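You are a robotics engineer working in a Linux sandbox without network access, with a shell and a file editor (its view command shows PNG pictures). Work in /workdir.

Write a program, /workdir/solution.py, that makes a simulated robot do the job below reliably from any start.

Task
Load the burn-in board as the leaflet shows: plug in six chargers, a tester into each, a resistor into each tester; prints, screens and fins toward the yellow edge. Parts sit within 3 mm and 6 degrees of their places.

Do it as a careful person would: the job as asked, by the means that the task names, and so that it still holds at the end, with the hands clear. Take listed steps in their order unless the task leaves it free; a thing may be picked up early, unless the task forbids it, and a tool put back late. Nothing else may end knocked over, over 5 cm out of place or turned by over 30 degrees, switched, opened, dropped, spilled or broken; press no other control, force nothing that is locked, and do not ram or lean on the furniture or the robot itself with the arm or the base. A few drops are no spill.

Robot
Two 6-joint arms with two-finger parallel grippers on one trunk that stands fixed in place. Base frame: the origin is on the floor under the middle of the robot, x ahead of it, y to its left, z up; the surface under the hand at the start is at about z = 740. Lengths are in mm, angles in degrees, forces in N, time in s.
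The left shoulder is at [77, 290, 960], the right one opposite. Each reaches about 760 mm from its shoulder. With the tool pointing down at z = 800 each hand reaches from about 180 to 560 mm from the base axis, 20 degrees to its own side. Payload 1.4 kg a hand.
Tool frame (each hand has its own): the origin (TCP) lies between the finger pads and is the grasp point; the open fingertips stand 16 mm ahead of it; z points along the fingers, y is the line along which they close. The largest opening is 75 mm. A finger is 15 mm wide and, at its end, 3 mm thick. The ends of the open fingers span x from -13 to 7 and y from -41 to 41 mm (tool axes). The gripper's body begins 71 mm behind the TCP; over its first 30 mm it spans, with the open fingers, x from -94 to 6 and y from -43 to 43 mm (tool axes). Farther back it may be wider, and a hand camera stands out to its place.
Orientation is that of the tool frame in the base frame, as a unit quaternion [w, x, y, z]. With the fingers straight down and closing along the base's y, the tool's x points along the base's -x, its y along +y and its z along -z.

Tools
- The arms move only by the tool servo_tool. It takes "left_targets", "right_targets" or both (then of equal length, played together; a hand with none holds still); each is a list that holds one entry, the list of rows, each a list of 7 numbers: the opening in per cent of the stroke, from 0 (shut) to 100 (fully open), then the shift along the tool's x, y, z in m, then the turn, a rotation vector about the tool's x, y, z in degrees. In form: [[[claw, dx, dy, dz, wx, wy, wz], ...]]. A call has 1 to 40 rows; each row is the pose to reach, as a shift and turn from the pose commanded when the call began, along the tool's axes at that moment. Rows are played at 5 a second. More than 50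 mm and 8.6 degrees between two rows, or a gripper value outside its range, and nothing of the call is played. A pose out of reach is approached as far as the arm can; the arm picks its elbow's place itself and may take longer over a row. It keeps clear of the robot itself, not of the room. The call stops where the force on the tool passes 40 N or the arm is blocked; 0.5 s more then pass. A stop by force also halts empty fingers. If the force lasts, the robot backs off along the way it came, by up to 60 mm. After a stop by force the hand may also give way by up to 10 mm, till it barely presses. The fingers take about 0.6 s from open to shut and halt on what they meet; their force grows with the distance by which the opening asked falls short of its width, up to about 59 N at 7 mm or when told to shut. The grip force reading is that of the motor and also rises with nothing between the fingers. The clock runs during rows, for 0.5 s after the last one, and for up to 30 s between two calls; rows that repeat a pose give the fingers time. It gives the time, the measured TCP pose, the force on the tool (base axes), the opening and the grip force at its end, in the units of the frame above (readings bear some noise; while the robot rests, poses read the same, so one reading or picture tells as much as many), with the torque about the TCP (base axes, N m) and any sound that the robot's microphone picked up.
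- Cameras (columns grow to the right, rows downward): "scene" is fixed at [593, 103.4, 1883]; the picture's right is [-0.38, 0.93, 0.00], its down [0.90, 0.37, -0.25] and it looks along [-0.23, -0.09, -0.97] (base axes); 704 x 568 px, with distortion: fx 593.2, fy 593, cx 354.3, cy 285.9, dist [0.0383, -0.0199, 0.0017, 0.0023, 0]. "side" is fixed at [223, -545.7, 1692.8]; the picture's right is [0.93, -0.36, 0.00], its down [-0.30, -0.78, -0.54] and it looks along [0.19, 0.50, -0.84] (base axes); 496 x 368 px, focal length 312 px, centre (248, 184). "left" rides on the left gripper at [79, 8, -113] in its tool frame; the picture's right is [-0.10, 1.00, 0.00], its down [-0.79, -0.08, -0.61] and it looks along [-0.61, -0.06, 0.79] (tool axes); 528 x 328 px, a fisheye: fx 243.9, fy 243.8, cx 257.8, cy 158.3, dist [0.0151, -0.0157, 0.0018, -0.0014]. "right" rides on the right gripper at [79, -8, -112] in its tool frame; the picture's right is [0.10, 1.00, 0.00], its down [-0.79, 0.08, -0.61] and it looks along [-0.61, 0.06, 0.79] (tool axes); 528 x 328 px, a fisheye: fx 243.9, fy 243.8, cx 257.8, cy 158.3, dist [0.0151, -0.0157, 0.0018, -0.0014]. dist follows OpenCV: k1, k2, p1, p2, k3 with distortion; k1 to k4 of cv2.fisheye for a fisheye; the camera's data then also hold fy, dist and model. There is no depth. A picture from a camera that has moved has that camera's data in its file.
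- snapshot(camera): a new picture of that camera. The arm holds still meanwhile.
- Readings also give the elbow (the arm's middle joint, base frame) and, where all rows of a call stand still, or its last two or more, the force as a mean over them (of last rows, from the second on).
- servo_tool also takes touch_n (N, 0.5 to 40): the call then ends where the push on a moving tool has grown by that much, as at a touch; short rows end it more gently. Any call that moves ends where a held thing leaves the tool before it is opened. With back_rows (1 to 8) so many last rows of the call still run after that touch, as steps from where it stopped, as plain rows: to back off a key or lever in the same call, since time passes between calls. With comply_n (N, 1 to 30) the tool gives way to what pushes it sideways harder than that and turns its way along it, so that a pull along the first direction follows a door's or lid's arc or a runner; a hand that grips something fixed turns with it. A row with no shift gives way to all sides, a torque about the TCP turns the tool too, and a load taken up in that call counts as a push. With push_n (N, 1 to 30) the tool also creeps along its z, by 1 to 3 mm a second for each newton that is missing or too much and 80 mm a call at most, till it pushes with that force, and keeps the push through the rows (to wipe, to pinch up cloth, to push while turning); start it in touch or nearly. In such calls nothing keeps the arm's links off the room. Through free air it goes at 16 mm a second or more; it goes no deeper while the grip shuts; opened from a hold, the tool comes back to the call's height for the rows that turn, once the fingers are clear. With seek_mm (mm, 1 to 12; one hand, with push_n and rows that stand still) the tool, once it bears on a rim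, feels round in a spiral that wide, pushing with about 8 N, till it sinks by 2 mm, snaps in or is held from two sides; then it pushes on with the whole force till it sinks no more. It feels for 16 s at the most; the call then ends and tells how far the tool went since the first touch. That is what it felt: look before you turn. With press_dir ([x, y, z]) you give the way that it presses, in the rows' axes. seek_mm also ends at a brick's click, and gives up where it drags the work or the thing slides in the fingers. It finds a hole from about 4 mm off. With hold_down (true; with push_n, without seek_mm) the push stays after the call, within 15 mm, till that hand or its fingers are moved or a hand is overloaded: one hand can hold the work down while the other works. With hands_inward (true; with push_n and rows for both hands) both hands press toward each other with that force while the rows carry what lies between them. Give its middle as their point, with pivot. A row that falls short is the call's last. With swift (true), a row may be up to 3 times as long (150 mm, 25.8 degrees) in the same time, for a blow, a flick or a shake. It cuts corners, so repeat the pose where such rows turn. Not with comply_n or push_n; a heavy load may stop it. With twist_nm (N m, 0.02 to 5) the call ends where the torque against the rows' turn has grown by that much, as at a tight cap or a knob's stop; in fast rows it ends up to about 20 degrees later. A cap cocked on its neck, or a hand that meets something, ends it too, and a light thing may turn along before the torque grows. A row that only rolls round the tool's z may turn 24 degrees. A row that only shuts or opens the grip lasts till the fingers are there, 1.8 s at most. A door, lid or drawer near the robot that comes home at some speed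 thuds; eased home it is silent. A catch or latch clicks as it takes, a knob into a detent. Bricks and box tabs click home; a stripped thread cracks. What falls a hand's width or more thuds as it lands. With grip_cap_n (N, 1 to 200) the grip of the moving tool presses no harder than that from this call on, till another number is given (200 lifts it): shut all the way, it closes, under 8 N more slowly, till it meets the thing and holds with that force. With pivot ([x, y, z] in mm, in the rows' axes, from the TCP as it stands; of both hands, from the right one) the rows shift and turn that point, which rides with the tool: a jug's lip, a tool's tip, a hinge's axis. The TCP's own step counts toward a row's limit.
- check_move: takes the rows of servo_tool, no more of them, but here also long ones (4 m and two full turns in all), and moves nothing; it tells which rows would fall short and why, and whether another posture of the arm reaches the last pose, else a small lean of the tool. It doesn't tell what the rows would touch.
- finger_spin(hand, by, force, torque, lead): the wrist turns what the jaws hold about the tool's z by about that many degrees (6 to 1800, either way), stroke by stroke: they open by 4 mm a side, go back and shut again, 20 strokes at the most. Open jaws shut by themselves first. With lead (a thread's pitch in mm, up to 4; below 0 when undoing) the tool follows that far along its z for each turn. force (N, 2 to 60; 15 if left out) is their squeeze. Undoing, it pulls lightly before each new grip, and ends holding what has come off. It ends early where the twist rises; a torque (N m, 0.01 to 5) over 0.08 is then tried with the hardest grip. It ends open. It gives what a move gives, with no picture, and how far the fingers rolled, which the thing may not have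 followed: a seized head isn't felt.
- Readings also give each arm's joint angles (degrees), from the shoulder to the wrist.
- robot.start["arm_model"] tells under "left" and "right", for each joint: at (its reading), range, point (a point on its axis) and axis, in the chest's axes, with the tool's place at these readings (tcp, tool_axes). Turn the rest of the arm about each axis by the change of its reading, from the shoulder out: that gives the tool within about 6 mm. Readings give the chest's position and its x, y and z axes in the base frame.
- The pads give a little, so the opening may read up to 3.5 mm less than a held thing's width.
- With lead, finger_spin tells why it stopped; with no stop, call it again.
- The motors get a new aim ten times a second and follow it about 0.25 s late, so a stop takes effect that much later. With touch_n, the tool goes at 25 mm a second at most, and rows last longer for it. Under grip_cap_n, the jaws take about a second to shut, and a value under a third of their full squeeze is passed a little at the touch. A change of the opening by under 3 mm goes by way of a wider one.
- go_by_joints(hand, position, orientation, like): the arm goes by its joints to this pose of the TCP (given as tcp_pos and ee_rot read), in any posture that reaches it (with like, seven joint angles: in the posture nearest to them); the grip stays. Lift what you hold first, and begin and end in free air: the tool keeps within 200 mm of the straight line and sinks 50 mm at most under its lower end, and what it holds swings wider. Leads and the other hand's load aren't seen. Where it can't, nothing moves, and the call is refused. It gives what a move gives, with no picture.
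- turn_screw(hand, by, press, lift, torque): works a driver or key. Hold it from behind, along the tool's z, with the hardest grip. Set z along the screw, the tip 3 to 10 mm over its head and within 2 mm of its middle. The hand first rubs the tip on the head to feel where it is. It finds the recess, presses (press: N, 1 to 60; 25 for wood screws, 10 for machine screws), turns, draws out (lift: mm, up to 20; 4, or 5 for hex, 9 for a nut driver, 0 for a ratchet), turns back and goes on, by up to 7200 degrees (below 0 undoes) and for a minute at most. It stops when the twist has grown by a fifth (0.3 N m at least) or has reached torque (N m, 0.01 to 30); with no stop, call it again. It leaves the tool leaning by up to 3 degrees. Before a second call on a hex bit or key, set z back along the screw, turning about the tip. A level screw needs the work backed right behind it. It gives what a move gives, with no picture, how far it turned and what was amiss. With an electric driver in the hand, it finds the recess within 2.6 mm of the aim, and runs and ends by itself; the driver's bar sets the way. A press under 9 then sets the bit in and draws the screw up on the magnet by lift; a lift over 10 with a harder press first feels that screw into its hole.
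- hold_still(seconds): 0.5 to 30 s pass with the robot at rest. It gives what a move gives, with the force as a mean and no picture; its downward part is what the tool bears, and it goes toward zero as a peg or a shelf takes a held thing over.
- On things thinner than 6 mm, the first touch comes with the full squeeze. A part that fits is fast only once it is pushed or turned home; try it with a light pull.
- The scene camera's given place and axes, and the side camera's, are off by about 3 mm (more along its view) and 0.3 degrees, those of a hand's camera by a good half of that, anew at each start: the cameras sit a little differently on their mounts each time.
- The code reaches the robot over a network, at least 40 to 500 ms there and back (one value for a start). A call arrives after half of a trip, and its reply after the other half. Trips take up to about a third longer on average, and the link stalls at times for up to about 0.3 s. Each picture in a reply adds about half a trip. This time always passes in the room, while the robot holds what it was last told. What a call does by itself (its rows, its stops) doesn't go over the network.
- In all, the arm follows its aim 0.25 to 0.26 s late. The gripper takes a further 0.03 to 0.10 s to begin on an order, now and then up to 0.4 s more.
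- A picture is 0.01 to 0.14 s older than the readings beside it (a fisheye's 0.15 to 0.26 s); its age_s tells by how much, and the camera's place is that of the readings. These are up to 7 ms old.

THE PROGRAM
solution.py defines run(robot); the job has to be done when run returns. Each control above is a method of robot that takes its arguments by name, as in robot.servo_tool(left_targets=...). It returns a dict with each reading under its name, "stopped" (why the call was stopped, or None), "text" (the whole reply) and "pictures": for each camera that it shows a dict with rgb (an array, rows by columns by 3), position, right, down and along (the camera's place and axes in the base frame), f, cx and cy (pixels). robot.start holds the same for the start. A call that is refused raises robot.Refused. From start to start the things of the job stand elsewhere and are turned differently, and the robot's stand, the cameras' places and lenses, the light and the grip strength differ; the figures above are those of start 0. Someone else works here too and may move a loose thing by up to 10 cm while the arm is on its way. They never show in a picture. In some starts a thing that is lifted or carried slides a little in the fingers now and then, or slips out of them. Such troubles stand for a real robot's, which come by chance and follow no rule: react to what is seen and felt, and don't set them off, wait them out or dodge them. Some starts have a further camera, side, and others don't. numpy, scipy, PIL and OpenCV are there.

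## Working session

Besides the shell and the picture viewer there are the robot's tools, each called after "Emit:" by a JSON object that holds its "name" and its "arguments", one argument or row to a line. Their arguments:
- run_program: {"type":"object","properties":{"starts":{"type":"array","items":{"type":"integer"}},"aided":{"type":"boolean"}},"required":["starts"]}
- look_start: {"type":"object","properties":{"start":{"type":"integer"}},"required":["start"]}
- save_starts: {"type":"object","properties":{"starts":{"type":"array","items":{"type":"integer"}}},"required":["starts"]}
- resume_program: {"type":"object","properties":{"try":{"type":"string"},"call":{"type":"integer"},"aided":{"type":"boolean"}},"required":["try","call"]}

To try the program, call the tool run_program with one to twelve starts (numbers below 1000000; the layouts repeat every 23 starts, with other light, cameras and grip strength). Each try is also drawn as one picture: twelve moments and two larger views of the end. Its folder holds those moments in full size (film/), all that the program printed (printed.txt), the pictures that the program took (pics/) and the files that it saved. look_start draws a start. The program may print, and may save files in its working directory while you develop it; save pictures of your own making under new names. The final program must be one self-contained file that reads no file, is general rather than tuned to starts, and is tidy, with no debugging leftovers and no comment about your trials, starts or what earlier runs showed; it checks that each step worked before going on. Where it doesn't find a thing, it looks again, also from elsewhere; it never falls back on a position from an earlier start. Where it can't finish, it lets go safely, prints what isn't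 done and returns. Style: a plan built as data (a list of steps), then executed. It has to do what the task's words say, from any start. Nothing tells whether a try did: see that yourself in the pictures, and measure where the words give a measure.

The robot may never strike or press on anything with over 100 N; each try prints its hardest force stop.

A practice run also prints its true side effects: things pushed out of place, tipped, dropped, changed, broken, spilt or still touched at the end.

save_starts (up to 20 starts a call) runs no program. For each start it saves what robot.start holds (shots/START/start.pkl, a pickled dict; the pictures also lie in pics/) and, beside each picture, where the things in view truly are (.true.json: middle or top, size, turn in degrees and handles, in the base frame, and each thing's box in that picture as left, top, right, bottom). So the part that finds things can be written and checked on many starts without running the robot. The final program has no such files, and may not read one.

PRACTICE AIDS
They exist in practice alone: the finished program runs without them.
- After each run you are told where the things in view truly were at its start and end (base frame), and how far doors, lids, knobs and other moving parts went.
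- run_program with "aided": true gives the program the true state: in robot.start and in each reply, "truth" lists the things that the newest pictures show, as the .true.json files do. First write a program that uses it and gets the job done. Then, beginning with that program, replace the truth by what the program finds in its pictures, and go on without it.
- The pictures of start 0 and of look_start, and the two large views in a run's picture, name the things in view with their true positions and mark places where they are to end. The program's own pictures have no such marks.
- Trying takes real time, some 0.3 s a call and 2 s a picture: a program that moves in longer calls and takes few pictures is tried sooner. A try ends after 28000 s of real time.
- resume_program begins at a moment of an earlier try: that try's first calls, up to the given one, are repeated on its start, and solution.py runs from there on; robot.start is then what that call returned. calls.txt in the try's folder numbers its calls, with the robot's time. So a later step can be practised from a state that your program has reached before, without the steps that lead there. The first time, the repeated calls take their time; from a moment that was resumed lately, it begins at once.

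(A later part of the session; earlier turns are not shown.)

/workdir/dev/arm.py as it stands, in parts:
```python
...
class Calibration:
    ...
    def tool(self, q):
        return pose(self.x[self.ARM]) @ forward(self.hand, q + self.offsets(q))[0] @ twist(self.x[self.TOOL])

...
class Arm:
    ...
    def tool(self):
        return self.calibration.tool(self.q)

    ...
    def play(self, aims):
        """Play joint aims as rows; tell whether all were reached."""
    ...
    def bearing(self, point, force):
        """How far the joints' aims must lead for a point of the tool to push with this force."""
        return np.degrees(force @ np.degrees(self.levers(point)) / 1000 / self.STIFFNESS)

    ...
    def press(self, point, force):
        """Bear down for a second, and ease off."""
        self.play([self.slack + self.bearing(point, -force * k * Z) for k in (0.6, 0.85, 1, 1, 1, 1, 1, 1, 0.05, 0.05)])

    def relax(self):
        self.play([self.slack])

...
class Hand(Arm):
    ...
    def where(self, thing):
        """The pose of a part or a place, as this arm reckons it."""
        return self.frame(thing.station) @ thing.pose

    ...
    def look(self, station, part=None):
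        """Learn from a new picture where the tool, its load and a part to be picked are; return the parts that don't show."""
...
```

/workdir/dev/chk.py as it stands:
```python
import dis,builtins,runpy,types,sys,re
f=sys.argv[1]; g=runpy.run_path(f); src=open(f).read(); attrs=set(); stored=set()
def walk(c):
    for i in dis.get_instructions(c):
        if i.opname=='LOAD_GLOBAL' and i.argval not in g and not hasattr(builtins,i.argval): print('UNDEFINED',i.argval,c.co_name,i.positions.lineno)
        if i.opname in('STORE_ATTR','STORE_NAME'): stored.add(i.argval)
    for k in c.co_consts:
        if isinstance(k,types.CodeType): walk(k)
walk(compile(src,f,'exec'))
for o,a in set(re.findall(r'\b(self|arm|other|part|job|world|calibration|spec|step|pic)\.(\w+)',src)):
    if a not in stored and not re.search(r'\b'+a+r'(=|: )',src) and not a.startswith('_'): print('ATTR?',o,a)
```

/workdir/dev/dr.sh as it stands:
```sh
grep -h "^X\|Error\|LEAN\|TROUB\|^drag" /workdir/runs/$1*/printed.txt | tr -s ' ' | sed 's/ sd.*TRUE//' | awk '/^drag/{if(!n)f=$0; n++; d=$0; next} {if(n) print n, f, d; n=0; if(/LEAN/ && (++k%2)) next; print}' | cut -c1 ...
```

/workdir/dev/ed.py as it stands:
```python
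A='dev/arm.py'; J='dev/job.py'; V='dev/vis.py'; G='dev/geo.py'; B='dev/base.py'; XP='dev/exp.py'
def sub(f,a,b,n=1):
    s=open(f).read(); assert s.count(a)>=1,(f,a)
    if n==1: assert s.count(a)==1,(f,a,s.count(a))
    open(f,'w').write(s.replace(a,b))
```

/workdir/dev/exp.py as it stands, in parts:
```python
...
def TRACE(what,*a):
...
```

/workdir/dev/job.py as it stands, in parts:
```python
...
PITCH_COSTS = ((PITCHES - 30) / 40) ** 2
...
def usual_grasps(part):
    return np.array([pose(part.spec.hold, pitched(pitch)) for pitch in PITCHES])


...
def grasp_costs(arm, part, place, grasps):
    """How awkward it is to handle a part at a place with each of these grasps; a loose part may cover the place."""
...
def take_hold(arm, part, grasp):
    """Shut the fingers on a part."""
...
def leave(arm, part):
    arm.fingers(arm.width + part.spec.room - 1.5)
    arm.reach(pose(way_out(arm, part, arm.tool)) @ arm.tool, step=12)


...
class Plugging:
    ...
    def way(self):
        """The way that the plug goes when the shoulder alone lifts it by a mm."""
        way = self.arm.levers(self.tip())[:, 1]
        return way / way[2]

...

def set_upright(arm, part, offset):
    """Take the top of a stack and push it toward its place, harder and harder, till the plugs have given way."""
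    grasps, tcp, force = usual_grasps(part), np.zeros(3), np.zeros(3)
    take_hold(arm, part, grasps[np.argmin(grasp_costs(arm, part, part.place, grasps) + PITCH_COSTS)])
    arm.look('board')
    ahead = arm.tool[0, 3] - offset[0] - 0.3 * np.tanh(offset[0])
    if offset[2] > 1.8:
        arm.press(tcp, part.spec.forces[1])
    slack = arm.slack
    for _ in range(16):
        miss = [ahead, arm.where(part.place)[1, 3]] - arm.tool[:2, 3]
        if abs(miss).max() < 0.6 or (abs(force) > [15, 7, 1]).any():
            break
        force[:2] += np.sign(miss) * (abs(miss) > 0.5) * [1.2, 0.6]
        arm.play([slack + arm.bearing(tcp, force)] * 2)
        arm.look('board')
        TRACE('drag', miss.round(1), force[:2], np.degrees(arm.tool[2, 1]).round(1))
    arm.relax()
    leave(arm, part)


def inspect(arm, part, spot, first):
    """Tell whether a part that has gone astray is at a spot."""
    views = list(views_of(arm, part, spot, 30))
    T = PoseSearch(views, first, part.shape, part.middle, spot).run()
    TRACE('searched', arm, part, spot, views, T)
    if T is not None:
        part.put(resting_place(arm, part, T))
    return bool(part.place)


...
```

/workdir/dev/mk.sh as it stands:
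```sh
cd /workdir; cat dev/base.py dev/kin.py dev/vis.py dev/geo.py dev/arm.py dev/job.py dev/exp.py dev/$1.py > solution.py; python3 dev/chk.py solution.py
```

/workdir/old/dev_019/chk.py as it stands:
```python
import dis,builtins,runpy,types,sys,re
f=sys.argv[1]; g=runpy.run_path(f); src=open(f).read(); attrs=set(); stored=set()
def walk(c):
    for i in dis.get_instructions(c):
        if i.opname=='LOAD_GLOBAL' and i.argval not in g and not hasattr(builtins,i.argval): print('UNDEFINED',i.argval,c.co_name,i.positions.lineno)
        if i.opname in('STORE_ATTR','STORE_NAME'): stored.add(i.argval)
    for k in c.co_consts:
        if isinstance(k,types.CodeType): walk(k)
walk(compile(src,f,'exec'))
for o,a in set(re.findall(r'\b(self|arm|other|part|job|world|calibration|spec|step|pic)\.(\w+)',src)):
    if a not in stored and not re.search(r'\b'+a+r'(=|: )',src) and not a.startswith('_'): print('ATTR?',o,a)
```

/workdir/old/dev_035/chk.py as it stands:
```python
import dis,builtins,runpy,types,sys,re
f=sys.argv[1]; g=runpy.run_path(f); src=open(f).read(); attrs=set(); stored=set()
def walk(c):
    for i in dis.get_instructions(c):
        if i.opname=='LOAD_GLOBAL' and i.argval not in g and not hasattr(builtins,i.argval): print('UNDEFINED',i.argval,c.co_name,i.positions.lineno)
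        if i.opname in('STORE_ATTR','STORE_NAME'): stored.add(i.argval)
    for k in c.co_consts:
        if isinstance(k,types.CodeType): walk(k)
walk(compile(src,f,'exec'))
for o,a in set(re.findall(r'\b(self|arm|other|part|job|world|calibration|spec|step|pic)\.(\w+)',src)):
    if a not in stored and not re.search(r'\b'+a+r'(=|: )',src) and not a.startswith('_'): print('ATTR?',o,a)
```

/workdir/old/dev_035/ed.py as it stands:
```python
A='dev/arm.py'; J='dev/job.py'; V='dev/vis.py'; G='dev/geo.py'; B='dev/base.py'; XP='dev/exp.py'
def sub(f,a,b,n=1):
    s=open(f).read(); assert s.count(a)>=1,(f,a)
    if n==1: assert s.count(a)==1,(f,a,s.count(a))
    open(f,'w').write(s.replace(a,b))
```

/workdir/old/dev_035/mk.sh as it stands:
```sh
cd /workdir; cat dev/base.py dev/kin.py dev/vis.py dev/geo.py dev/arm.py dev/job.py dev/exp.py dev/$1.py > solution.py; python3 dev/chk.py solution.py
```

```bash
cd /workdir && sh dev/dr.sh 041; grep -h "^X\|^drag" runs/041*/printed.txt | tr -s ' ' | head -70 | cut -c1-70
```

```text
#6 LEAN l 1 0.88/113 [ 2.7 1.5 0.3 -0.7 2.6 -1.7] [592.0, 77.0, 890.0] 3
11 drag [-3. -1.4] [-1.2 -0.6] -0.6 drag [-0.2 0.7] [-12. -1.8] 0.1
#46 LEAN l 1 0.88/113 [-0.9 -0.2 0.6 0.5 1.8 -1.9] [589.0, 75.0, 890.0] 2
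X 2 (4, 2.5)
7 drag [4.3 2.4] [1.2 0.6] 0.5 drag [1.2 0.6] [8.4 4.2] -0.6
#79 LEAN l 2 0.77/131 [ 4.3 2.2 0.8 -1.5 0.2 -0. ] [594.0, 7.0, 891.0] 1
16 drag [-4.5 -2. ] [-1.2 -0.6] -1.0 drag [ 2. -0.1] [-6. 4.2] 0.3
#131 LEAN l 2 0.80/131 [-2.6 0.5 0.4 -0.4 -0.3 -0.9] [587.0, 5.0, 890.0] 0
16 drag [2.9 0.9] [1.2 0.6] -0.3 drag [-0.2 1.7] [ 4.8 -1.8] -0.7
#184 LEAN l 2 0.80/131 [ 0.6 -1.9 0.9 -0.3 -0.9 -1.2] [590.0, 3.0, 891.0] 1
X 3 (-4, 2.5)
16 drag [-4.3 2.3] [-1.2 0.6] 0.1 drag [ 0.8 -0.7] [-9.6 -0. ] -1.7
#239 LEAN r 3 0.76/105 [-2.3 1.9 0.8 -1.1 -0.1 0.5] [590.0, 3.0, 891.0] 1
16 drag [ 2.6 -1.3] [ 1.2 -0.6] -1.1 drag [-0.6 -1.2] [2.4 1.2] -0.8
#291 LEAN r 3 0.74/105 [ 0.8 1.5 1.2 -0.4 -0.8 -0.2] [590.0, 3.0, 891.0] 1
8 drag [-0.9 -1.8] [-1.2 -0.6] -0.7 drag [ 0.3 -0.9] [-4.8 -4.8] -1.2
#329 LEAN r 3 0.77/104 [-0.8 -0.8 1.1 -1.1 -0.9 -0.3] [590.0, 3.0, 891.0] 1
X 0 (3, -2.5)
12 drag [ 3.3 -2.8] [ 1.2 -0.6] -0.0 drag [-0. -0.9] [12. -7.2] -0.9
#372 LEAN l 0 0.93/122 [ 4.3 -3.4 1.6 0. -0.5 0. ] [594.0, 141.0, 892.0] 0
16 drag [-4.6 4. ] [-1.2 0.6] 0.1 drag [1.3 0.6] [-4.8 2.4] 0.6
#422 LEAN l 0 0.81/137 [-0.8 -0.4 1. 0.8 1.2 0.2] [588.0, 144.0, 891.0] 2
X 4 (0, -3)
9 drag [ 0. -3.1] [ 0. -0.6] -0.2 drag [-0.5 -1.1] [ 0. -5.4] -0.2
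#463 LEAN r 4 0.78/106 [ 2. -1.5 0.4 -0.1 0.2 -0.7] [591.0, -137.0, 890.0] 1
16 drag [-2.3 1.3] [-1.2 0.6] -0.3 drag [0.6 0.2] [-1.2 -1.8] -0.5
#514 LEAN r 4 0.75/106 [-1. -0.3 0.2 0.1 0.4 -0.7] [588.0, -136.0, 890.0] 1
drag [-3. -1.4] [-1.2 -0.6] -0.6
drag [-3. -1.4] [-2.4 -1.2] -0.6
drag [-3. -1.4] [-3.6 -1.8] -0.6
drag [-3. -1.3] [-4.8 -2.4] -0.6
drag [-2.8 -0.9] [-6. -3.] -0.6
drag [-2.6 -0.6] [-7.2 -3.6] -0.6
drag [-2.2 0. ] [-8.4 -3.6] -0.3
drag [-1.6 0.4] [-9.6 -3.6] -0.3
drag [-1.3 0.6] [-10.8 -3. ] -0.2
drag [-0.8 0.7] [-12. -2.4] -0.0
drag [-0.2 0.7] [-12. -1.8] 0.1
X 2 (4, 2.5)
drag [4.3 2.4] [1.2 0.6] 0.5
drag [4.1 2.3] [2.4 1.2] 0.5
drag [3.9 2. ] [3.6 1.8] 0.4
drag [3.7 1.8] [4.8 2.4] 0.2
drag [2.9 1.6] [6. 3.] 0.1
drag [2.2 1.2] [7.2 3.6] -0.1
drag [1.2 0.6] [8.4 4.2] -0.6
drag [-4.5 -2. ] [-1.2 -0.6] -1.0
drag [-4.2 -1.4] [-2.4 -1.2] -1.0
drag [-3.7 -0.1] [-3.6 -1.2] -1.0
drag [-3.3 0.3] [-4.8 -1.2] -0.8
drag [-2.1 1.7] [-6. -0.6] -0.8
drag [-1.9 1.8] [-7.2 0. ] -0.7
drag [-1.7 1.9] [-8.4 0.6] -0.6
drag [-1.2 2. ] [-9.6 1.2] -0.5
drag [-1. 2.1] [-10.8 1.8] -0.4
drag [-0.6 2. ] [-12. 2.4] -0.1
drag [0. 1.7] [-12. 3.] 0.1
drag [1.4 0.9] [-10.8 3.6] 0.2
drag [1.7 0.6] [-9.6 4.2] 0.2
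drag [1.8 0.4] [-8.4 4.2] 0.3
drag [2. 0.1] [-7.2 4.2] 0.3
drag [ 2. -0.1] [-6. 4.2] 0.3
drag [2.9 0.9] [1.2 0.6] -0.3
drag [2.8 0.7] [2.4 1.2] -0.3
drag [2.7 0.7] [3.6 1.8] -0.3
drag [ 1.7 -0.7] [4.8 1.2] -0.3
drag [ 1.5 -1. ] [6. 0.6] -0.3
drag [ 1.4 -1.2] [ 7.2 -0. ] -0.3
drag [ 1. -1.3] [ 8.4 -0.6] -0.3
drag [ 0.5 -1.4] [ 9.6 -1.2] -0.4
drag [-0.1 -1.3] [ 9.6 -1.8] -0.5
drag [-0.6 -1.3] [ 8.4 -2.4] -0.5
drag [-0.8 -1.2] [ 7.2 -3. ] -0.6
drag [-0.9 -1. ] [ 6. -3.6] -0.6
drag [-0.9 -0.3] [ 4.8 -3.6] -0.7
drag [-0.2 1.5] [ 4.8 -3. ] -0.7
drag [-0.2 1.7] [ 4.8 -2.4] -0.7
drag [-0.2 1.7] [ 4.8 -1.8] -0.7
X 3 (-4, 2.5)
drag [-4.3 2.3] [-1.2 0.6] 0.1
drag [-4.2 2.2] [-2.4 1.2] 0.0
drag [-4.1 2.1] [-3.6 1.8] -0.1
drag [-3.9 1.8] [-4.8 2.4] -0.3
drag [-3.4 1.4] [-6. 3.] -0.5
drag [-3.1 1. ] [-7.2 3.6] -0.9
drag [-2.4 0.4] [-8.4 3.6] -1.1
drag [-1.8 0.1] [-9.6 3.6] -1.2
drag [-1.4 -0.2] [-10.8 3.6] -1.3
drag [-1. -0.5] [-12. 3.6] -1.5
drag [-0.5 -0.6] [-12. 3.] -1.5
drag [-0.2 -0.8] [-12. 2.4] -1.6
drag [ 0.2 -0.7] [-12. 1.8] -1.6
drag [ 0.5 -0.7] [-12. 1.2] -1.6
drag [ 0.6 -0.7] [-10.8 0.6] -1.7
drag [ 0.8 -0.7] [-9.6 -0. ] -1.7
drag [ 2.6 -1.3] [ 1.2 -0.6] -1.1
drag [ 2.6 -1.5] [ 2.4 -1.2] -1.1
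```

```bash
cd /workdir && export PYTHONPATH=$PYTHONPATH:dev && python3 - <<'E'
from ed import *
s=open('dev/job.py').read()
a=s.index('def set_upright'); b=s.index('def inspect')
new='''def set_upright(arm, part, offset):
    """Take the top of a stack and push it toward its place, harder and harder, till the plugs have given way."""
    grasps, tcp = usual_grasps(part), np.zeros(3)
    take_hold(arm, part, grasps[np.argmin(grasp_costs(arm, part, part.place, grasps) + PITCH_COSTS)])
    arm.look('board')
    ahead = arm.tool[0, 3] - offset[0]

    def miss():
        return [ahead, arm.where(part.place)[1, 3], arm.tool[2, 3]] - arm.tool[:3, 3]

    if offset[2] > 1.8:
        arm.press(tcp, part.spec.forces[1])
    slack, force = arm.slack, np.sign(miss()) * [1.2, 0.6, 0]
    for effort in range(1, 14):
        force *= miss() * np.sign(force) > 0.6
        if not force.any():
            break
        arm.play([slack + arm.bearing(tcp, effort * force)] * 2)
        arm.look('board')
        TRACE('drag', miss()[:2].round(1), effort * force[:2], np.degrees(arm.tool[2, 1]).round(1))
    arm.relax()
    leave(arm, part)


'''
open('dev/job.py','w').write(s[:a]+new+s[b:])
E
sh dev/mk.sh x6
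```

```text
(no output)
```

Emit:
{"name": "resume_program", "arguments": {
  "try": "039_start229",
  "call": 935,
  "aided": true
}}

```text
start 229: the program ran to its end; ended at 2203 s after 415 calls; force stops 0; side effects: none; picture: runs/042_start229/film.png
truly, at the start (base frame, mm): new charger middle [415.0, 371.0, 780.0], turned -125.0 degrees; usb tester middle [479.0, 74.0, 771.0], turned -93.0 degrees; load resistor middle [620.0, -299.0, 771.0], turned -125.0 degrees; new charger middle [375.0, 315.0, 780.0], turned -125.0 degrees; usb tester middle [477.0, 24.0, 771.0], turned -93.0 degrees; load resistor middle [588.0, -344.0, 771.0], turned -125.0 degrees; new charger middle [336.0, 260.0, 780.0], turned -125.0 degrees; usb tester middle [474.0, -26.0, 771.0], turned -93.0 degrees; load resistor middle [557.0, -389.0, 771.0], turned -125.0 degrees; new charger middle [465.0, 335.0, 780.0], turned -125.0 degrees; usb tester middle [472.0, -76.0, 771.0], turned -93.0 degrees; load resistor middle [667.0, -333.0, 771.0], turned -125.0 degrees; new charger middle [426.0, 279.0, 780.0], turned -125.0 degrees; usb tester middle [469.0, -126.0, 771.0], turned -93.0 degrees; load resistor middle [636.0, -378.0, 771.0], turned -125.0 degrees; new charger middle [386.0, 224.0, 780.0], turned -125.0 degrees
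truly, at the end (base frame, mm): new charger middle [590.0, -205.0, 793.0], turned -90.0 degrees; usb tester middle [590.0, 146.0, 846.0], turned -90.0 degrees; load resistor middle [590.0, 3.0, 890.0], turned -89.0 degrees; new charger middle [590.0, -135.0, 793.0], turned -90.0 degrees; usb tester middle [589.0, 75.0, 846.0], turned -91.0 degrees; load resistor middle [590.0, 75.0, 890.0], turned -92.0 degrees; new charger middle [590.0, -65.0, 793.0], turned -90.0 degrees; usb tester middle [590.0, 4.0, 846.0], turned -90.0 degrees; load resistor middle [590.0, 147.0, 891.0], turned -90.0 degrees; new charger middle [590.0, 75.0, 793.0], turned -90.0 degrees; usb tester middle [590.0, -66.0, 846.0], turned -90.0 degrees; load resistor middle [590.0, -205.0, 889.0], turned -90.0 degrees; new charger middle [590.0, 5.0, 793.0], turned -90.0 degrees; usb tester middle [590.0, -135.0, 846.0], turned -90.0 degrees; load resistor middle [590.0, -135.0, 891.0], turned -90.0 degrees; new charger middle [590.0, 145.0, 793.0], turned -90.0 degrees
```

```bash
cd /workdir; sh dev/dr.sh 042
```

```text
#6 LEAN l 1 0.91/113 [ 2.6 1.5 0.3 -0.7 2.7 -1.7] [592.0, 77.0, 890.0] 3
9 drag [-2.7 -1.9] [-1.2 -0.6] -0.4 drag [-0.5 -0.5] [-10.8 -0. ] -0.1
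#41 LEAN l 1 0.93/111 [ 0.3 0.3 0.3 -0.1 1.9 -1.8] [590.0, 75.0, 890.0] 2
X 2 (4, 2.5)
8 drag [3.9 2.1] [1.2 0.6] 0.4 drag [0.4 0.6] [9.6 0. ] -0.4
#75 LEAN l 2 0.85/138 [ 3.2 1.5 0.5 -0.8 0.2 0.3] [593.0, 6.0, 890.0] 1
6 drag [-3.2 -0.4] [-1.2 -0. ] -0.5 drag [-0.5 1.8] [-7.2 -0. ] 0.1
#105 LEAN l 2 0.72/138 [ 0.2 -1.7 0.4 0.7 0.1 -0.1] [590.0, 3.0, 890.0] 1
X 3 (-4, 2.5)
11 drag [-3.9 2.5] [-1.2 0.6] 0.0 drag [-0.5 0.3] [-13.2 0. ] -1.3
#151 LEAN r 3 0.75/106 [-1.9 0.6 0.6 -0.3 -0.2 0.4] [590.0, 3.0, 890.0] 1
5 drag [ 1.9 -1.1] [ 1.2 -0.6] -0.0 drag [0.2 0.8] [ 6. -0.] 0.1
#184 LEAN r 3 0.76/105 [ 0.3 -0.8 0.7 -0.6 -0.3 0.4] [590.0, 3.0, 890.0] 1
X 0 (3, -2.5)
10 drag [ 2.9 -2.7] [ 1.2 -0.6] 0.2 drag [0.8 1. ] [ 0. -6.] 0.1
#222 LEAN l 0 0.84/124 [ 2.3 -3.5 1.2 0.4 -0.1 -0.1] [592.0, 141.0, 891.0] 0
7 drag [-2.4 3.1] [-1.2 0.6] 0.3 drag [-1.2 -1.4] [-0. 4.2] 0.7
#253 LEAN l 0 0.78/135 [1.4 1.7 0.9 0.4 0.3 0. ] [591.0, 147.0, 891.0] 1
2 drag [-1.4 -1.2] [-1.2 -0.6] 0.3 drag [-0.5 2.2] [-2.4 -1.2] 0.3
#274 LEAN l 0 0.90/122 [ 0.1 -2.4 0.8 0.2 0.2 -0.3] [589.0, 142.0, 891.0] 1
7 drag [-0.1 2.1] [-0. 0.6] 0.5 drag [-1. -1.5] [-0. 4.2] 0.6
#306 LEAN l 0 0.77/135 [1. 1.6 0.9 0.3 0.5 0.3] [590.0, 147.0, 891.0] 1
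X 4 (0, -3)
13 drag [-0. -3.5] [ 0. -0.6] -0.5 drag [-0.6 -0.5] [ 0. -7.8] -0.5
#357 LEAN r 4 0.76/107 [ 1.9 -1.7 0.5 -0.5 0.2 -1.1] [591.0, -137.0, 891.0] 1
2 drag [-1.7 1.8] [-1.2 0.6] -0.5 drag [-0.6 -1.6] [-2.4 1.2] -0.5
#381 LEAN r 4 0.74/106 [ 0.4 1.7 0.4 -0.5 0.7 -0.8] [589.0, -134.0, 890.0] 1
6 drag [-0.4 -2. ] [-0. -0.6] 0.4 drag [-0.8 -0.1] [-0. -3.6] 0.3
#415 LEAN r 4 0.74/106 [ 1.1 -0. 0.5 0.3 0.3 -0. ] [590.0, -135.0, 891.0] 1
```

```bash
cd /workdir && cp -r dev old/dev_042 && python3 dev/final.py && python3 dev/chk.py solution.py
```

```text
lines 1807 long []
```

Emit:
{"name": "run_program", "arguments": {
  "starts": [1000,1001,1002,1003,1004,1005,1006,1007,1008,1009,1010,1011]
}}

```text
start 1000: the program ran to its end; ended at 1334 s after 926 calls; force stops 1, the hardest at 40 N; side effects: none; picture: runs/043_start1000/film.png
truly, at the start (base frame, mm): new charger middle [430.0, 390.0, 780.0], turned -107.0 degrees; usb tester middle [460.0, 128.0, 771.0], turned -87.0 degrees; load resistor middle [450.0, -236.0, 771.0], turned -55.0 degrees; new charger middle [410.0, 325.0, 780.0], turned -107.0 degrees; usb tester middle [463.0, 78.0, 771.0], turned -87.0 degrees; load resistor middle [482.0, -281.0, 771.0], turned -55.0 degrees; new charger middle [389.0, 260.0, 780.0], turned -107.0 degrees; usb tester middle [466.0, 28.0, 771.0], turned -87.0 degrees; load resistor middle [514.0, -326.0, 771.0], turned -55.0 degrees; new charger middle [489.0, 371.0, 780.0], turned -107.0 degrees; usb tester middle [469.0, -22.0, 771.0], turned -87.0 degrees; load resistor middle [498.0, -202.0, 771.0], turned -55.0 degrees; new charger middle [469.0, 307.0, 780.0], turned -107.0 degrees; usb tester middle [472.0, -71.0, 771.0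], turned -87.0 degrees; load resistor middle [529.0, -247.0, 771.0], turned -55.0 degrees; new charger middle [449.0, 242.0, 780.0], turned -107.0 degrees
truly, at the end (base frame, mm): new charger middle [590.0, -155.0, 793.0], turned -90.0 degrees; usb tester middle [590.0, 195.0, 845.0], turned -90.0 degrees; load resistor middle [591.0, 195.0, 890.0], turned -90.0 degrees; new charger middle [590.0, -85.0, 793.0], turned -90.0 degrees; usb tester middle [590.0, 126.0, 846.0], turned -90.0 degrees; load resistor middle [591.0, 126.0, 890.0], turned -90.0 degrees; new charger middle [590.0, -15.0, 793.0], turned -90.0 degrees; usb tester middle [590.0, 55.0, 846.0], turned -90.0 degrees; load resistor middle [591.0, 55.0, 890.0], turned -90.0 degrees; new charger middle [590.0, 195.0, 793.0], turned -90.0 degrees; usb tester middle [590.0, -15.0, 846.0], turned -91.0 degrees; load resistor middle [590.0, -15.0, 890.0], turned -90.0 degrees; new charger middle [590.0, 125.0, 793.0], turned -90.0 degrees; usb tester middle [590.0, -85.0, 845.0], turned -89.0 degrees; load resistor middle [589.0, -155.0, 890.0], turned -89.0 degrees; new charger middle [590.0, 55.0, 793.0], turned -90.0 degrees

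start 1001: the program ran to its end; ended at 1415 s after 1000 calls; force stops 1, the hardest at 40 N; side effects: none; picture: runs/043_start1001/film.png
truly, at the start (base frame, mm): new charger middle [605.0, 412.0, 780.0], turned -87.0 degrees; usb tester middle [502.0, 170.0, 771.0], turned -100.0 degrees; load resistor middle [473.0, -286.0, 771.0], turned -115.0 degrees; new charger middle [608.0, 344.0, 780.0], turned -87.0 degrees; usb tester middle [493.0, 121.0, 771.0], turned -100.0 degrees; load resistor middle [450.0, -336.0, 771.0], turned -115.0 degrees; new charger middle [611.0, 276.0, 780.0], turned -87.0 degrees; usb tester middle [485.0, 71.0, 771.0], turned -100.0 degrees; load resistor middle [427.0, -386.0, 771.0], turned -115.0 degrees; new charger middle [667.0, 415.0, 780.0], turned -87.0 degrees; usb tester middle [477.0, 22.0, 771.0], turned -100.0 degrees; load resistor middle [526.0, -310.0, 771.0], turned -115.0 degrees; new charger middle [670.0, 347.0, 780.0], turned -87.0 degrees; usb tester middle [468.0, -27.0, 771.0], turned -100.0 degrees; load resistor middle [503.0, -360.0, 771.0], turned -115.0 degrees; new charger middle [673.0, 279.0, 780.0], turned -87.0 degrees
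truly, at the end (base frame, mm): new charger middle [590.0, -205.0, 793.0], turned -90.0 degrees; usb tester middle [589.0, 145.0, 846.0], turned -90.0 degrees; load resistor middle [591.0, 75.0, 890.0], turned -91.0 degrees; new charger middle [590.0, -135.0, 793.0], turned -90.0 degrees; usb tester middle [590.0, 75.0, 846.0], turned -90.0 degrees; load resistor middle [590.0, 5.0, 889.0], turned -90.0 degrees; new charger middle [590.0, -65.0, 793.0], turned -90.0 degrees; usb tester middle [590.0, 5.0, 846.0], turned -90.0 degrees; load resistor middle [590.0, 145.0, 890.0], turned -90.0 degrees; new charger middle [590.0, 5.0, 793.0], turned -90.0 degrees; usb tester middle [590.0, -65.0, 845.0], turned -90.0 degrees; load resistor middle [591.0, -65.0, 890.0], turned -90.0 degrees; new charger middle [590.0, 75.0, 793.0], turned -90.0 degrees; usb tester middle [590.0, -135.0, 846.0], turned -89.0 degrees; load resistor middle [590.0, -135.0, 890.0], turned -90.0 degrees; new charger middle [590.0, 145.0, 793.0], turned -90.0 degrees

start 1002: the program ran to its end; ended at 1626 s after 977 calls; force stops 1, the hardest at 40 N; side effects: none; picture: runs/043_start1002/film.png
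truly, at the start (base frame, mm): new charger middle [498.0, 398.0, 780.0], turned -84.0 degrees; usb tester middle [502.0, 107.0, 771.0], turned -91.0 degrees; load resistor middle [576.0, -343.0, 771.0], turned -114.0 degrees; new charger middle [505.0, 330.0, 780.0], turned -84.0 degrees; usb tester middle [501.0, 57.0, 771.0], turned -91.0 degrees; load resistor middle [554.0, -393.0, 771.0], turned -114.0 degrees; new charger middle [512.0, 262.0, 780.0], turned -84.0 degrees; usb tester middle [501.0, 7.0, 771.0], turned -91.0 degrees; load resistor middle [532.0, -443.0, 771.0], turned -114.0 degrees; new charger middle [560.0, 404.0, 780.0], turned -84.0 degrees; usb tester middle [500.0, -43.0, 771.0], turned -91.0 degrees; load resistor middle [629.0, -366.0, 771.0], turned -114.0 degrees; new charger middle [567.0, 336.0, 780.0], turned -84.0 degrees; usb tester middle [500.0, -93.0, 771.0], turned -91.0 degrees; load resistor middle [607.0, -416.0, 771.0], turned -114.0 degrees; new charger middle [574.0, 269.0, 780.0], turned -84.0 degrees
truly, at the end (base frame, mm): new charger middle [590.0, -205.0, 793.0], turned -90.0 degrees; usb tester middle [590.0, 145.0, 846.0], turned -90.0 degrees; load resistor middle [591.0, 5.0, 890.0], turned -89.0 degrees; new charger middle [590.0, -135.0, 793.0], turned -90.0 degrees; usb tester middle [590.0, 75.0, 846.0], turned -90.0 degrees; load resistor middle [591.0, 75.0, 889.0], turned -90.0 degrees; new charger middle [590.0, -65.0, 793.0], turned -90.0 degrees; usb tester middle [590.0, 5.0, 845.0], turned -89.0 degrees; load resistor middle [590.0, 145.0, 890.0], turned -89.0 degrees; new charger middle [590.0, 75.0, 793.0], turned -90.0 degrees; usb tester middle [590.0, -65.0, 845.0], turned -90.0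 degrees; load resistor middle [590.0, -135.0, 890.0], turned -90.0 degrees; new charger middle [590.0, 5.0, 793.0], turned -90.0 degrees; usb tester middle [590.0, -135.0, 846.0], turned -90.0 degrees; load resistor middle [590.0, -65.0, 889.0], turned -89.0 degrees; new charger middle [590.0, 145.0, 793.0], turned -90.0 degrees

start 1003: the program ran to its end; ended at 1447 s after 962 calls; force stops 0; side effects: none; picture: runs/043_start1003/film.png
truly, at the start (base frame, mm): new charger middle [528.0, 440.0, 780.0], turned -76.0 degrees; usb tester middle [488.0, 82.0, 771.0], turned -94.0 degrees; load resistor middle [538.0, -342.0, 771.0], turned -114.0 degrees; new charger middle [544.0, 374.0, 780.0], turned -76.0 degrees; usb tester middle [485.0, 32.0, 771.0], turned -94.0 degrees; load resistor middle [516.0, -392.0, 771.0], turned -114.0 degrees; new charger middle [561.0, 308.0, 780.0], turned -76.0 degrees; usb tester middle [481.0, -18.0, 771.0], turned -94.0 degrees; load resistor middle [493.0, -442.0, 771.0], turned -114.0 degrees; new charger middle [588.0, 455.0, 780.0], turned -76.0 degrees; usb tester middle [477.0, -67.0, 771.0], turned -94.0 degrees; load resistor middle [591.0, -366.0, 771.0], turned -114.0 degrees; new charger middle [605.0, 389.0, 780.0], turned -76.0 degrees; usb tester middle [473.0, -117.0, 771.0], turned -94.0 degrees; load resistor middle [569.0, -416.0, 771.0], turned -114.0 degrees; new charger middle [621.0, 323.0, 780.0], turned -76.0 degrees
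truly, at the end (base frame, mm): new charger middle [590.0, -205.0, 793.0], turned -90.0 degrees; usb tester middle [589.0, 145.0, 846.0], turned -90.0 degrees; load resistor middle [590.0, 5.0, 889.0], turned -90.0 degrees; new charger middle [590.0, -135.0, 793.0], turned -90.0 degrees; usb tester middle [590.0, 75.0, 845.0], turned -90.0 degrees; load resistor middle [590.0, 75.0, 889.0], turned -90.0 degrees; new charger middle [590.0, -65.0, 793.0], turned -90.0 degrees; usb tester middle [590.0, 5.0, 845.0], turned -90.0 degrees; load resistor middle [590.0, 145.0, 890.0], turned -90.0 degrees; new charger middle [590.0, 75.0, 793.0], turned -90.0 degrees; usb tester middle [590.0, -65.0, 846.0], turned -90.0 degrees; load resistor middle [589.0, -135.0, 890.0], turned -89.0 degrees; new charger middle [590.0, 5.0, 793.0], turned -90.0 degrees; usb tester middle [589.0, -135.0, 846.0], turned -89.0 degrees; load resistor middle [590.0, -65.0, 890.0], turned -90.0 degrees; new charger middle [590.0, 145.0, 793.0], turned -90.0 degrees

start 1004: the program ran to its end; ended at 1261 s after 920 calls; force stops 0; side effects: none; picture: runs/043_start1004/film.png
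truly, at the start (base frame, mm): new charger middle [453.0, 372.0, 780.0], turned -87.0 degrees; usb tester middle [470.0, 148.0, 771.0], turned -83.0 degrees; load resistor middle [443.0, -299.0, 771.0], turned -85.0 degrees; new charger middle [456.0, 304.0, 780.0], turned -87.0 degrees; usb tester middle [476.0, 99.0, 771.0], turned -83.0 degrees; load resistor middle [447.0, -354.0, 771.0], turned -85.0 degrees; new charger middle [460.0, 236.0, 780.0], turned -87.0 degrees; usb tester middle [481.0, 49.0, 771.0], turned -83.0 degrees; load resistor middle [452.0, -409.0, 771.0], turned -85.0 degrees; new charger middle [514.0, 375.0, 780.0], turned -87.0 degrees; usb tester middle [487.0, -1.0, 771.0], turned -83.0 degrees; load resistor middle [501.0, -295.0, 771.0], turned -85.0 degrees; new charger middle [518.0, 307.0, 780.0], turned -87.0 degrees; usb tester middle [493.0, -50.0, 771.0], turned -83.0 degrees; load resistor middle [505.0, -349.0, 771.0], turned -85.0 degrees; new charger middle [521.0, 239.0, 780.0], turned -87.0 degrees
truly, at the end (base frame, mm): new charger middle [590.0, -205.0, 793.0], turned -90.0 degrees; usb tester middle [590.0, 145.0, 845.0], turned -90.0 degrees; load resistor middle [591.0, 75.0, 889.0], turned -89.0 degrees; new charger middle [590.0, -135.0, 793.0], turned -90.0 degrees; usb tester middle [590.0, 75.0, 846.0], turned -89.0 degrees; load resistor middle [590.0, 5.0, 889.0], turned -91.0 degrees; new charger middle [590.0, -65.0, 793.0], turned -90.0 degrees; usb tester middle [590.0, 5.0, 845.0], turned -90.0 degrees; load resistor middle [590.0, 145.0, 889.0], turned -90.0 degrees; new charger middle [590.0, 5.0, 793.0], turned -90.0 degrees; usb tester middle [589.0, -66.0, 846.0], turned -89.0 degrees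; load resistor middle [589.0, -66.0, 890.0], turned -89.0 degrees; new charger middle [590.0, 75.0, 793.0], turned -90.0 degrees; usb tester middle [590.0, -135.0, 845.0], turned -90.0 degrees; load resistor middle [590.0, -135.0, 889.0], turned -90.0 degrees; new charger middle [590.0, 145.0, 793.0], turned -90.0 degrees

start 1005: the program ran to its end; ended at 1689 s after 935 calls; force stops 1, the hardest at 40 N; side effects: none; picture: runs/043_start1005/film.png
truly, at the start (base frame, mm): new charger middle [398.0, 365.0, 780.0], turned -62.0 degrees; usb tester middle [504.0, 124.0, 771.0], turned -92.0 degrees; load resistor middle [368.0, -335.0, 771.0], turned -69.0 degrees; new charger middle [430.0, 305.0, 780.0], turned -62.0 degrees; usb tester middle [502.0, 74.0, 771.0], turned -92.0 degrees; load resistor middle [388.0, -387.0, 771.0], turned -69.0 degrees; new charger middle [462.0, 245.0, 780.0], turned -62.0 degrees; usb tester middle [500.0, 24.0, 771.0], turned -92.0 degrees; load resistor middle [408.0, -438.0, 771.0], turned -69.0 degrees; new charger middle [453.0, 394.0, 780.0], turned -62.0 degrees; usb tester middle [498.0, -26.0, 771.0], turned -92.0 degrees; load resistor middle [422.0, -314.0, 771.0], turned -69.0 degrees; new charger middle [485.0, 334.0, 780.0], turned -62.0 degrees; usb tester middle [496.0, -76.0, 771.0], turned -92.0 degrees; load resistor middle [442.0, -366.0, 771.0], turned -69.0 degrees; new charger middle [517.0, 274.0, 780.0], turned -62.0 degrees
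truly, at the end (base frame, mm): new charger middle [590.0, -205.0, 793.0], turned -90.0 degrees; usb tester middle [590.0, 145.0, 845.0], turned -90.0 degrees; load resistor middle [590.0, 75.0, 889.0], turned -90.0 degrees; new charger middle [590.0, -135.0, 793.0], turned -90.0 degrees; usb tester middle [590.0, 75.0, 845.0], turned -90.0 degrees; load resistor middle [590.0, 145.0, 889.0], turned -90.0 degrees; new charger middle [590.0, -65.0, 793.0], turned -90.0 degrees; usb tester middle [590.0, 5.0, 845.0], turned -90.0 degrees; load resistor middle [590.0, 5.0, 890.0], turned -89.0 degrees; new charger middle [590.0, 5.0, 793.0], turned -90.0 degrees; usb tester middle [590.0, -65.0, 845.0], turned -91.0 degrees; load resistor middle [590.0, -65.0, 891.0], turned -90.0 degrees; new charger middle [590.0, 145.0, 793.0], turned -90.0 degrees; usb tester middle [589.0, -135.0, 846.0], turned -90.0 degrees; load resistor middle [589.0, -135.0, 890.0], turned -89.0 degrees; new charger middle [590.0, 75.0, 793.0], turned -90.0 degrees

start 1006: the program ran to its end; ended at 1469 s after 1004 calls; force stops 0; side effects: none; picture: runs/043_start1006/film.png
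truly, at the start (base frame, mm): new charger middle [493.0, 374.0, 780.0], turned -81.0 degrees; usb tester middle [500.0, 67.0, 771.0], turned -97.0 degrees; load resistor middle [464.0, -326.0, 771.0], turned -127.0 degrees; new charger middle [503.0, 307.0, 780.0], turned -81.0 degrees; usb tester middle [494.0, 17.0, 771.0], turned -97.0 degrees; load resistor middle [431.0, -370.0, 771.0], turned -127.0 degrees; new charger middle [514.0, 240.0, 780.0], turned -81.0 degrees; usb tester middle [488.0, -32.0, 771.0], turned -97.0 degrees; load resistor middle [398.0, -414.0, 771.0], turned -127.0 degrees; new charger middle [554.0, 384.0, 780.0], turned -81.0 degrees; usb tester middle [482.0, -82.0, 771.0], turned -97.0 degrees; load resistor middle [510.0, -360.0, 771.0], turned -127.0 degrees; new charger middle [565.0, 316.0, 780.0], turned -81.0 degrees; usb tester middle [476.0, -132.0, 771.0], turned -97.0 degrees; load resistor middle [478.0, -404.0, 771.0], turned -127.0 degrees; new charger middle [575.0, 249.0, 780.0], turned -81.0 degrees
truly, at the end (base frame, mm): new charger middle [590.0, -205.0, 793.0], turned -90.0 degrees; usb tester middle [589.0, 145.0, 846.0], turned -90.0 degrees; load resistor middle [590.0, 5.0, 890.0], turned -89.0 degrees; new charger middle [590.0, -135.0, 793.0], turned -90.0 degrees; usb tester middle [590.0, 75.0, 846.0], turned -90.0 degrees; load resistor middle [590.0, 75.0, 889.0], turned -90.0 degrees; new charger middle [590.0, -65.0, 793.0], turned -90.0 degrees; usb tester middle [590.0, 5.0, 845.0], turned -89.0 degrees; load resistor middle [589.0, 145.0, 890.0], turned -90.0 degrees; new charger middle [590.0, 5.0, 793.0], turned -90.0 degrees; usb tester middle [590.0, -65.0, 846.0], turned -91.0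 degrees; load resistor middle [591.0, -65.0, 890.0], turned -91.0 degrees; new charger middle [590.0, 75.0, 793.0], turned -90.0 degrees; usb tester middle [590.0, -135.0, 846.0], turned -90.0 degrees; load resistor middle [591.0, -134.0, 890.0], turned -90.0 degrees; new charger middle [590.0, 145.0, 793.0], turned -90.0 degrees

start 1007: the program ran to its end; ended at 1891 s after 1038 calls; force stops 0; side effects: none; picture: runs/043_start1007/film.png
truly, at the start (base frame, mm): new charger middle [507.0, 365.0, 780.0], turned -74.0 degrees; usb tester middle [516.0, 42.0, 771.0], turned -91.0 degrees; load resistor middle [490.0, -283.0, 771.0], turned -104.0 degrees; new charger middle [526.0, 299.0, 780.0], turned -74.0 degrees; usb tester middle [515.0, -8.0, 771.0], turned -91.0 degrees; load resistor middle [477.0, -337.0, 771.0], turned -104.0 degrees; new charger middle [544.0, 234.0, 780.0], turned -74.0 degrees; usb tester middle [515.0, -58.0, 771.0], turned -91.0 degrees; load resistor middle [463.0, -390.0, 771.0], turned -104.0 degrees; new charger middle [566.0, 382.0, 780.0], turned -74.0 degrees; usb tester middle [514.0, -108.0, 771.0], turned -91.0 degrees; load resistor middle [547.0, -298.0, 771.0], turned -104.0 degrees; new charger middle [585.0, 317.0, 780.0], turned -74.0 degrees; usb tester middle [513.0, -158.0, 771.0], turned -91.0 degrees; load resistor middle [533.0, -351.0, 771.0], turned -104.0 degrees; new charger middle [604.0, 251.0, 780.0], turned -74.0 degrees
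truly, at the end (base frame, mm): new charger middle [590.0, -205.0, 793.0], turned -90.0 degrees; usb tester middle [590.0, 145.0, 845.0], turned -90.0 degrees; load resistor middle [591.0, 145.0, 890.0], turned -91.0 degrees; new charger middle [590.0, -135.0, 793.0], turned -90.0 degrees; usb tester middle [590.0, 75.0, 846.0], turned -90.0 degrees; load resistor middle [591.0, 5.0, 889.0], turned -90.0 degrees; new charger middle [590.0, -65.0, 793.0], turned -90.0 degrees; usb tester middle [590.0, 5.0, 846.0], turned -89.0 degrees; load resistor middle [591.0, 75.0, 890.0], turned -90.0 degrees; new charger middle [590.0, 5.0, 793.0], turned -90.0 degrees; usb tester middle [590.0, -65.0, 845.0], turned -90.0 degrees; load resistor middle [590.0, -65.0, 890.0], turned -90.0 degrees; new charger middle [590.0, 75.0, 793.0], turned -90.0 degrees; usb tester middle [590.0, -135.0, 845.0], turned -90.0 degrees; load resistor middle [591.0, -205.0, 891.0], turned -91.0 degrees; new charger middle [590.0, 145.0, 793.0], turned -90.0 degrees
the charger has slipped out
the resistor has slid too far in the fingers

start 1008: the program ran to its end; ended at 1479 s after 1010 calls; force stops 1, the hardest at 40 N; side effects: none; picture: runs/043_start1008/film.png
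truly, at the start (base frame, mm): new charger middle [466.0, 360.0, 780.0], turned -125.0 degrees; usb tester middle [467.0, 32.0, 771.0], turned -80.0 degrees; load resistor middle [463.0, -309.0, 771.0], turned -72.0 degrees; new charger middle [426.0, 304.0, 780.0], turned -125.0 degrees; usb tester middle [476.0, -18.0, 771.0], turned -80.0 degrees; load resistor middle [479.0, -361.0, 771.0], turned -72.0 degrees; new charger middle [387.0, 249.0, 780.0], turned -125.0 degrees; usb tester middle [485.0, -67.0, 771.0], turned -80.0 degrees; load resistor middle [496.0, -414.0, 771.0], turned -72.0 degrees; new charger middle [516.0, 324.0, 780.0], turned -125.0 degrees; usb tester middle [494.0, -116.0, 771.0], turned -80.0 degrees; load resistor middle [518.0, -291.0, 771.0], turned -72.0 degrees; new charger middle [477.0, 269.0, 780.0], turned -125.0 degrees; usb tester middle [503.0, -165.0, 771.0], turned -80.0 degrees; load resistor middle [535.0, -344.0, 771.0], turned -72.0 degrees; new charger middle [438.0, 213.0, 780.0], turned -125.0 degrees
truly, at the end (base frame, mm): new charger middle [590.0, -205.0, 793.0], turned -90.0 degrees; usb tester middle [590.0, 145.0, 846.0], turned -91.0 degrees; load resistor middle [591.0, 145.0, 890.0], turned -92.0 degrees; new charger middle [590.0, -135.0, 793.0], turned -90.0 degrees; usb tester middle [589.0, 75.0, 846.0], turned -91.0 degrees; load resistor middle [590.0, 75.0, 890.0], turned -91.0 degrees; new charger middle [590.0, -65.0, 793.0], turned -90.0 degrees; usb tester middle [590.0, 6.0, 846.0], turned -90.0 degrees; load resistor middle [591.0, 6.0, 890.0], turned -91.0 degrees; new charger middle [590.0, 75.0, 793.0], turned -90.0 degrees; usb tester middle [590.0, -65.0, 845.0], turned -90.0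 degrees; load resistor middle [590.0, -65.0, 889.0], turned -90.0 degrees; new charger middle [590.0, 145.0, 793.0], turned -90.0 degrees; usb tester middle [590.0, -135.0, 846.0], turned -90.0 degrees; load resistor middle [590.0, -136.0, 889.0], turned -90.0 degrees; new charger middle [590.0, 5.0, 793.0], turned -90.0 degrees

start 1009: the program ran to its end; ended at 1595 s after 991 calls; force stops 0; side effects: none; picture: runs/043_start1009/film.png
truly, at the start (base frame, mm): new charger middle [440.0, 383.0, 780.0], turned -54.0 degrees; usb tester middle [554.0, 140.0, 771.0], turned -111.0 degrees; load resistor middle [508.0, -238.0, 771.0], turned -88.0 degrees; new charger middle [480.0, 328.0, 780.0], turned -54.0 degrees; usb tester middle [536.0, 94.0, 771.0], turned -111.0 degrees; load resistor middle [510.0, -293.0, 771.0], turned -88.0 degrees; new charger middle [521.0, 273.0, 780.0], turned -54.0 degrees; usb tester middle [519.0, 47.0, 771.0], turned -111.0 degrees; load resistor middle [511.0, -348.0, 771.0], turned -88.0 degrees; new charger middle [490.0, 419.0, 780.0], turned -54.0 degrees; usb tester middle [501.0, 0.0, 771.0], turned -111.0 degrees; load resistor middle [566.0, -236.0, 771.0], turned -88.0 degrees; new charger middle [530.0, 365.0, 780.0], turned -54.0 degrees; usb tester middle [484.0, -47.0, 771.0], turned -111.0 degrees; load resistor middle [568.0, -291.0, 771.0], turned -88.0 degrees; new charger middle [571.0, 310.0, 780.0], turned -54.0 degrees
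truly, at the end (base frame, mm): new charger middle [640.0, -155.0, 793.0], turned -90.0 degrees; usb tester middle [640.0, 195.0, 845.0], turned -91.0 degrees; load resistor middle [640.0, 195.0, 889.0], turned -91.0 degrees; new charger middle [640.0, -85.0, 793.0], turned -90.0 degrees; usb tester middle [639.0, 125.0, 846.0], turned -90.0 degrees; load resistor middle [640.0, 125.0, 890.0], turned -90.0 degrees; new charger middle [640.0, -15.0, 793.0], turned -90.0 degrees; usb tester middle [640.0, 55.0, 846.0], turned -89.0 degrees; load resistor middle [640.0, 55.0, 889.0], turned -90.0 degrees; new charger middle [640.0, 55.0, 793.0], turned -90.0 degrees; usb tester middle [640.0, -15.0, 845.0], turned -90.0 degrees; load resistor middle [641.0, -15.0, 890.0], turned -90.0 degrees; new charger middle [640.0, 125.0, 793.0], turned -90.0 degrees; usb tester middle [640.0, -85.0, 845.0], turned -90.0 degrees; load resistor middle [641.0, -85.0, 891.0], turned -89.0 degrees; new charger middle [640.0, 195.0, 793.0], turned -90.0 degrees

start 1010: the program ran to its end; ended at 1458 s after 896 calls; force stops 0; side effects: none; picture: runs/043_start1010/film.png
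truly, at the start (base frame, mm): new charger middle [388.0, 409.0, 780.0], turned -75.0 degrees; usb tester middle [476.0, 105.0, 771.0], turned -92.0 degrees; load resistor middle [507.0, -369.0, 771.0], turned -58.0 degrees; new charger middle [406.0, 343.0, 780.0], turned -75.0 degrees; usb tester middle [474.0, 55.0, 771.0], turned -92.0 degrees; load resistor middle [537.0, -416.0, 771.0], turned -58.0 degrees; new charger middle [423.0, 278.0, 780.0], turned -75.0 degrees; usb tester middle [472.0, 5.0, 771.0], turned -92.0 degrees; load resistor middle [566.0, -462.0, 771.0], turned -58.0 degrees; new charger middle [448.0, 425.0, 780.0], turned -75.0 degrees; usb tester middle [470.0, -45.0, 771.0], turned -92.0 degrees; load resistor middle [556.0, -338.0, 771.0], turned -58.0 degrees; new charger middle [466.0, 359.0, 780.0], turned -75.0 degrees; usb tester middle [468.0, -95.0, 771.0], turned -92.0 degrees; load resistor middle [586.0, -385.0, 771.0], turned -58.0 degrees; new charger middle [483.0, 293.0, 780.0], turned -75.0 degrees
truly, at the end (base frame, mm): new charger middle [590.0, -205.0, 793.0], turned -90.0 degrees; usb tester middle [589.0, 145.0, 846.0], turned -90.0 degrees; load resistor middle [590.0, 5.0, 889.0], turned -89.0 degrees; new charger middle [590.0, -135.0, 793.0], turned -90.0 degrees; usb tester middle [590.0, 75.0, 846.0], turned -91.0 degrees; load resistor middle [591.0, 75.0, 890.0], turned -90.0 degrees; new charger middle [590.0, -65.0, 793.0], turned -90.0 degrees; usb tester middle [590.0, 5.0, 845.0], turned -89.0 degrees; load resistor middle [590.0, 145.0, 890.0], turned -90.0 degrees; new charger middle [590.0, 75.0, 793.0], turned -90.0 degrees; usb tester middle [590.0, -65.0, 845.0], turned -91.0 degrees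; load resistor middle [590.0, -65.0, 889.0], turned -90.0 degrees; new charger middle [590.0, 145.0, 793.0], turned -90.0 degrees; usb tester middle [590.0, -135.0, 846.0], turned -90.0 degrees; load resistor middle [590.0, -135.0, 890.0], turned -90.0 degrees; new charger middle [590.0, 5.0, 793.0], turned -90.0 degrees

start 1011: the program ran to its end; ended at 1337 s after 955 calls; force stops 0; side effects: none; picture: runs/043_start1011/film.png
truly, at the start (base frame, mm): new charger middle [415.0, 371.0, 780.0], turned -125.0 degrees; usb tester middle [479.0, 74.0, 771.0], turned -93.0 degrees; load resistor middle [620.0, -299.0, 771.0], turned -125.0 degrees; new charger middle [375.0, 315.0, 780.0], turned -125.0 degrees; usb tester middle [477.0, 24.0, 771.0], turned -93.0 degrees; load resistor middle [588.0, -344.0, 771.0], turned -125.0 degrees; new charger middle [336.0, 260.0, 780.0], turned -125.0 degrees; usb tester middle [474.0, -26.0, 771.0], turned -93.0 degrees; load resistor middle [557.0, -389.0, 771.0], turned -125.0 degrees; new charger middle [465.0, 335.0, 780.0], turned -125.0 degrees; usb tester middle [472.0, -76.0, 771.0], turned -93.0 degrees; load resistor middle [667.0, -333.0, 771.0], turned -125.0 degrees; new charger middle [426.0, 279.0, 780.0], turned -125.0 degrees; usb tester middle [469.0, -126.0, 771.0], turned -93.0 degrees; load resistor middle [636.0, -378.0, 771.0], turned -125.0 degrees; new charger middle [386.0, 224.0, 780.0], turned -125.0 degrees
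truly, at the end (base frame, mm): new charger middle [590.0, -205.0, 793.0], turned -90.0 degrees; usb tester middle [590.0, 145.0, 845.0], turned -91.0 degrees; load resistor middle [590.0, 5.0, 889.0], turned -90.0 degrees; new charger middle [590.0, -135.0, 793.0], turned -90.0 degrees; usb tester middle [590.0, 76.0, 846.0], turned -90.0 degrees; load resistor middle [591.0, 76.0, 890.0], turned -91.0 degrees; new charger middle [590.0, -65.0, 793.0], turned -90.0 degrees; usb tester middle [590.0, 5.0, 845.0], turned -89.0 degrees; load resistor middle [591.0, 145.0, 890.0], turned -91.0 degrees; new charger middle [590.0, 75.0, 793.0], turned -90.0 degrees; usb tester middle [590.0, -65.0, 845.0], turned -90.0 degrees; load resistor middle [590.0, -205.0, 889.0], turned -90.0 degrees; new charger middle [590.0, 5.0, 793.0], turned -90.0 degrees; usb tester middle [590.0, -135.0, 846.0], turned -90.0 degrees; load resistor middle [590.0, -65.0, 889.0], turned -90.0 degrees; new charger middle [590.0, 145.0, 793.0], turned -90.0 degrees
```

```bash
cd /workdir; cp solution.py old/solution_043.py; ls runs/043_start1007 runs/043_start1007/film; for d in runs/043_*; do echo $d $(cat $d/printed.txt | tr '\n' '|'); done; df -h . | tail -1
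```

```text
runs/043_start1007:
calls.txt
film
film.png
pics
printed.txt
solution.py

runs/043_start1007/film:
00_0s.png
01_47s.png
02_96s.png
03_160s.png
04_253s.png
05_394s.png
06_670s.png
07_832s.png
08_1023s.png
09_1261s.png
10_1555s.png
11_1891s.png
runs/043_start1000
runs/043_start1001
runs/043_start1002
runs/043_start1003
runs/043_start1004
runs/043_start1005
runs/043_start1006
runs/043_start1007 the charger has slipped out|the resistor has slid too far in the fingers|
runs/043_start1008
runs/043_start1009
runs/043_start1010
runs/043_start1011
/dev/vda        252G   17G   65G  21% /
```

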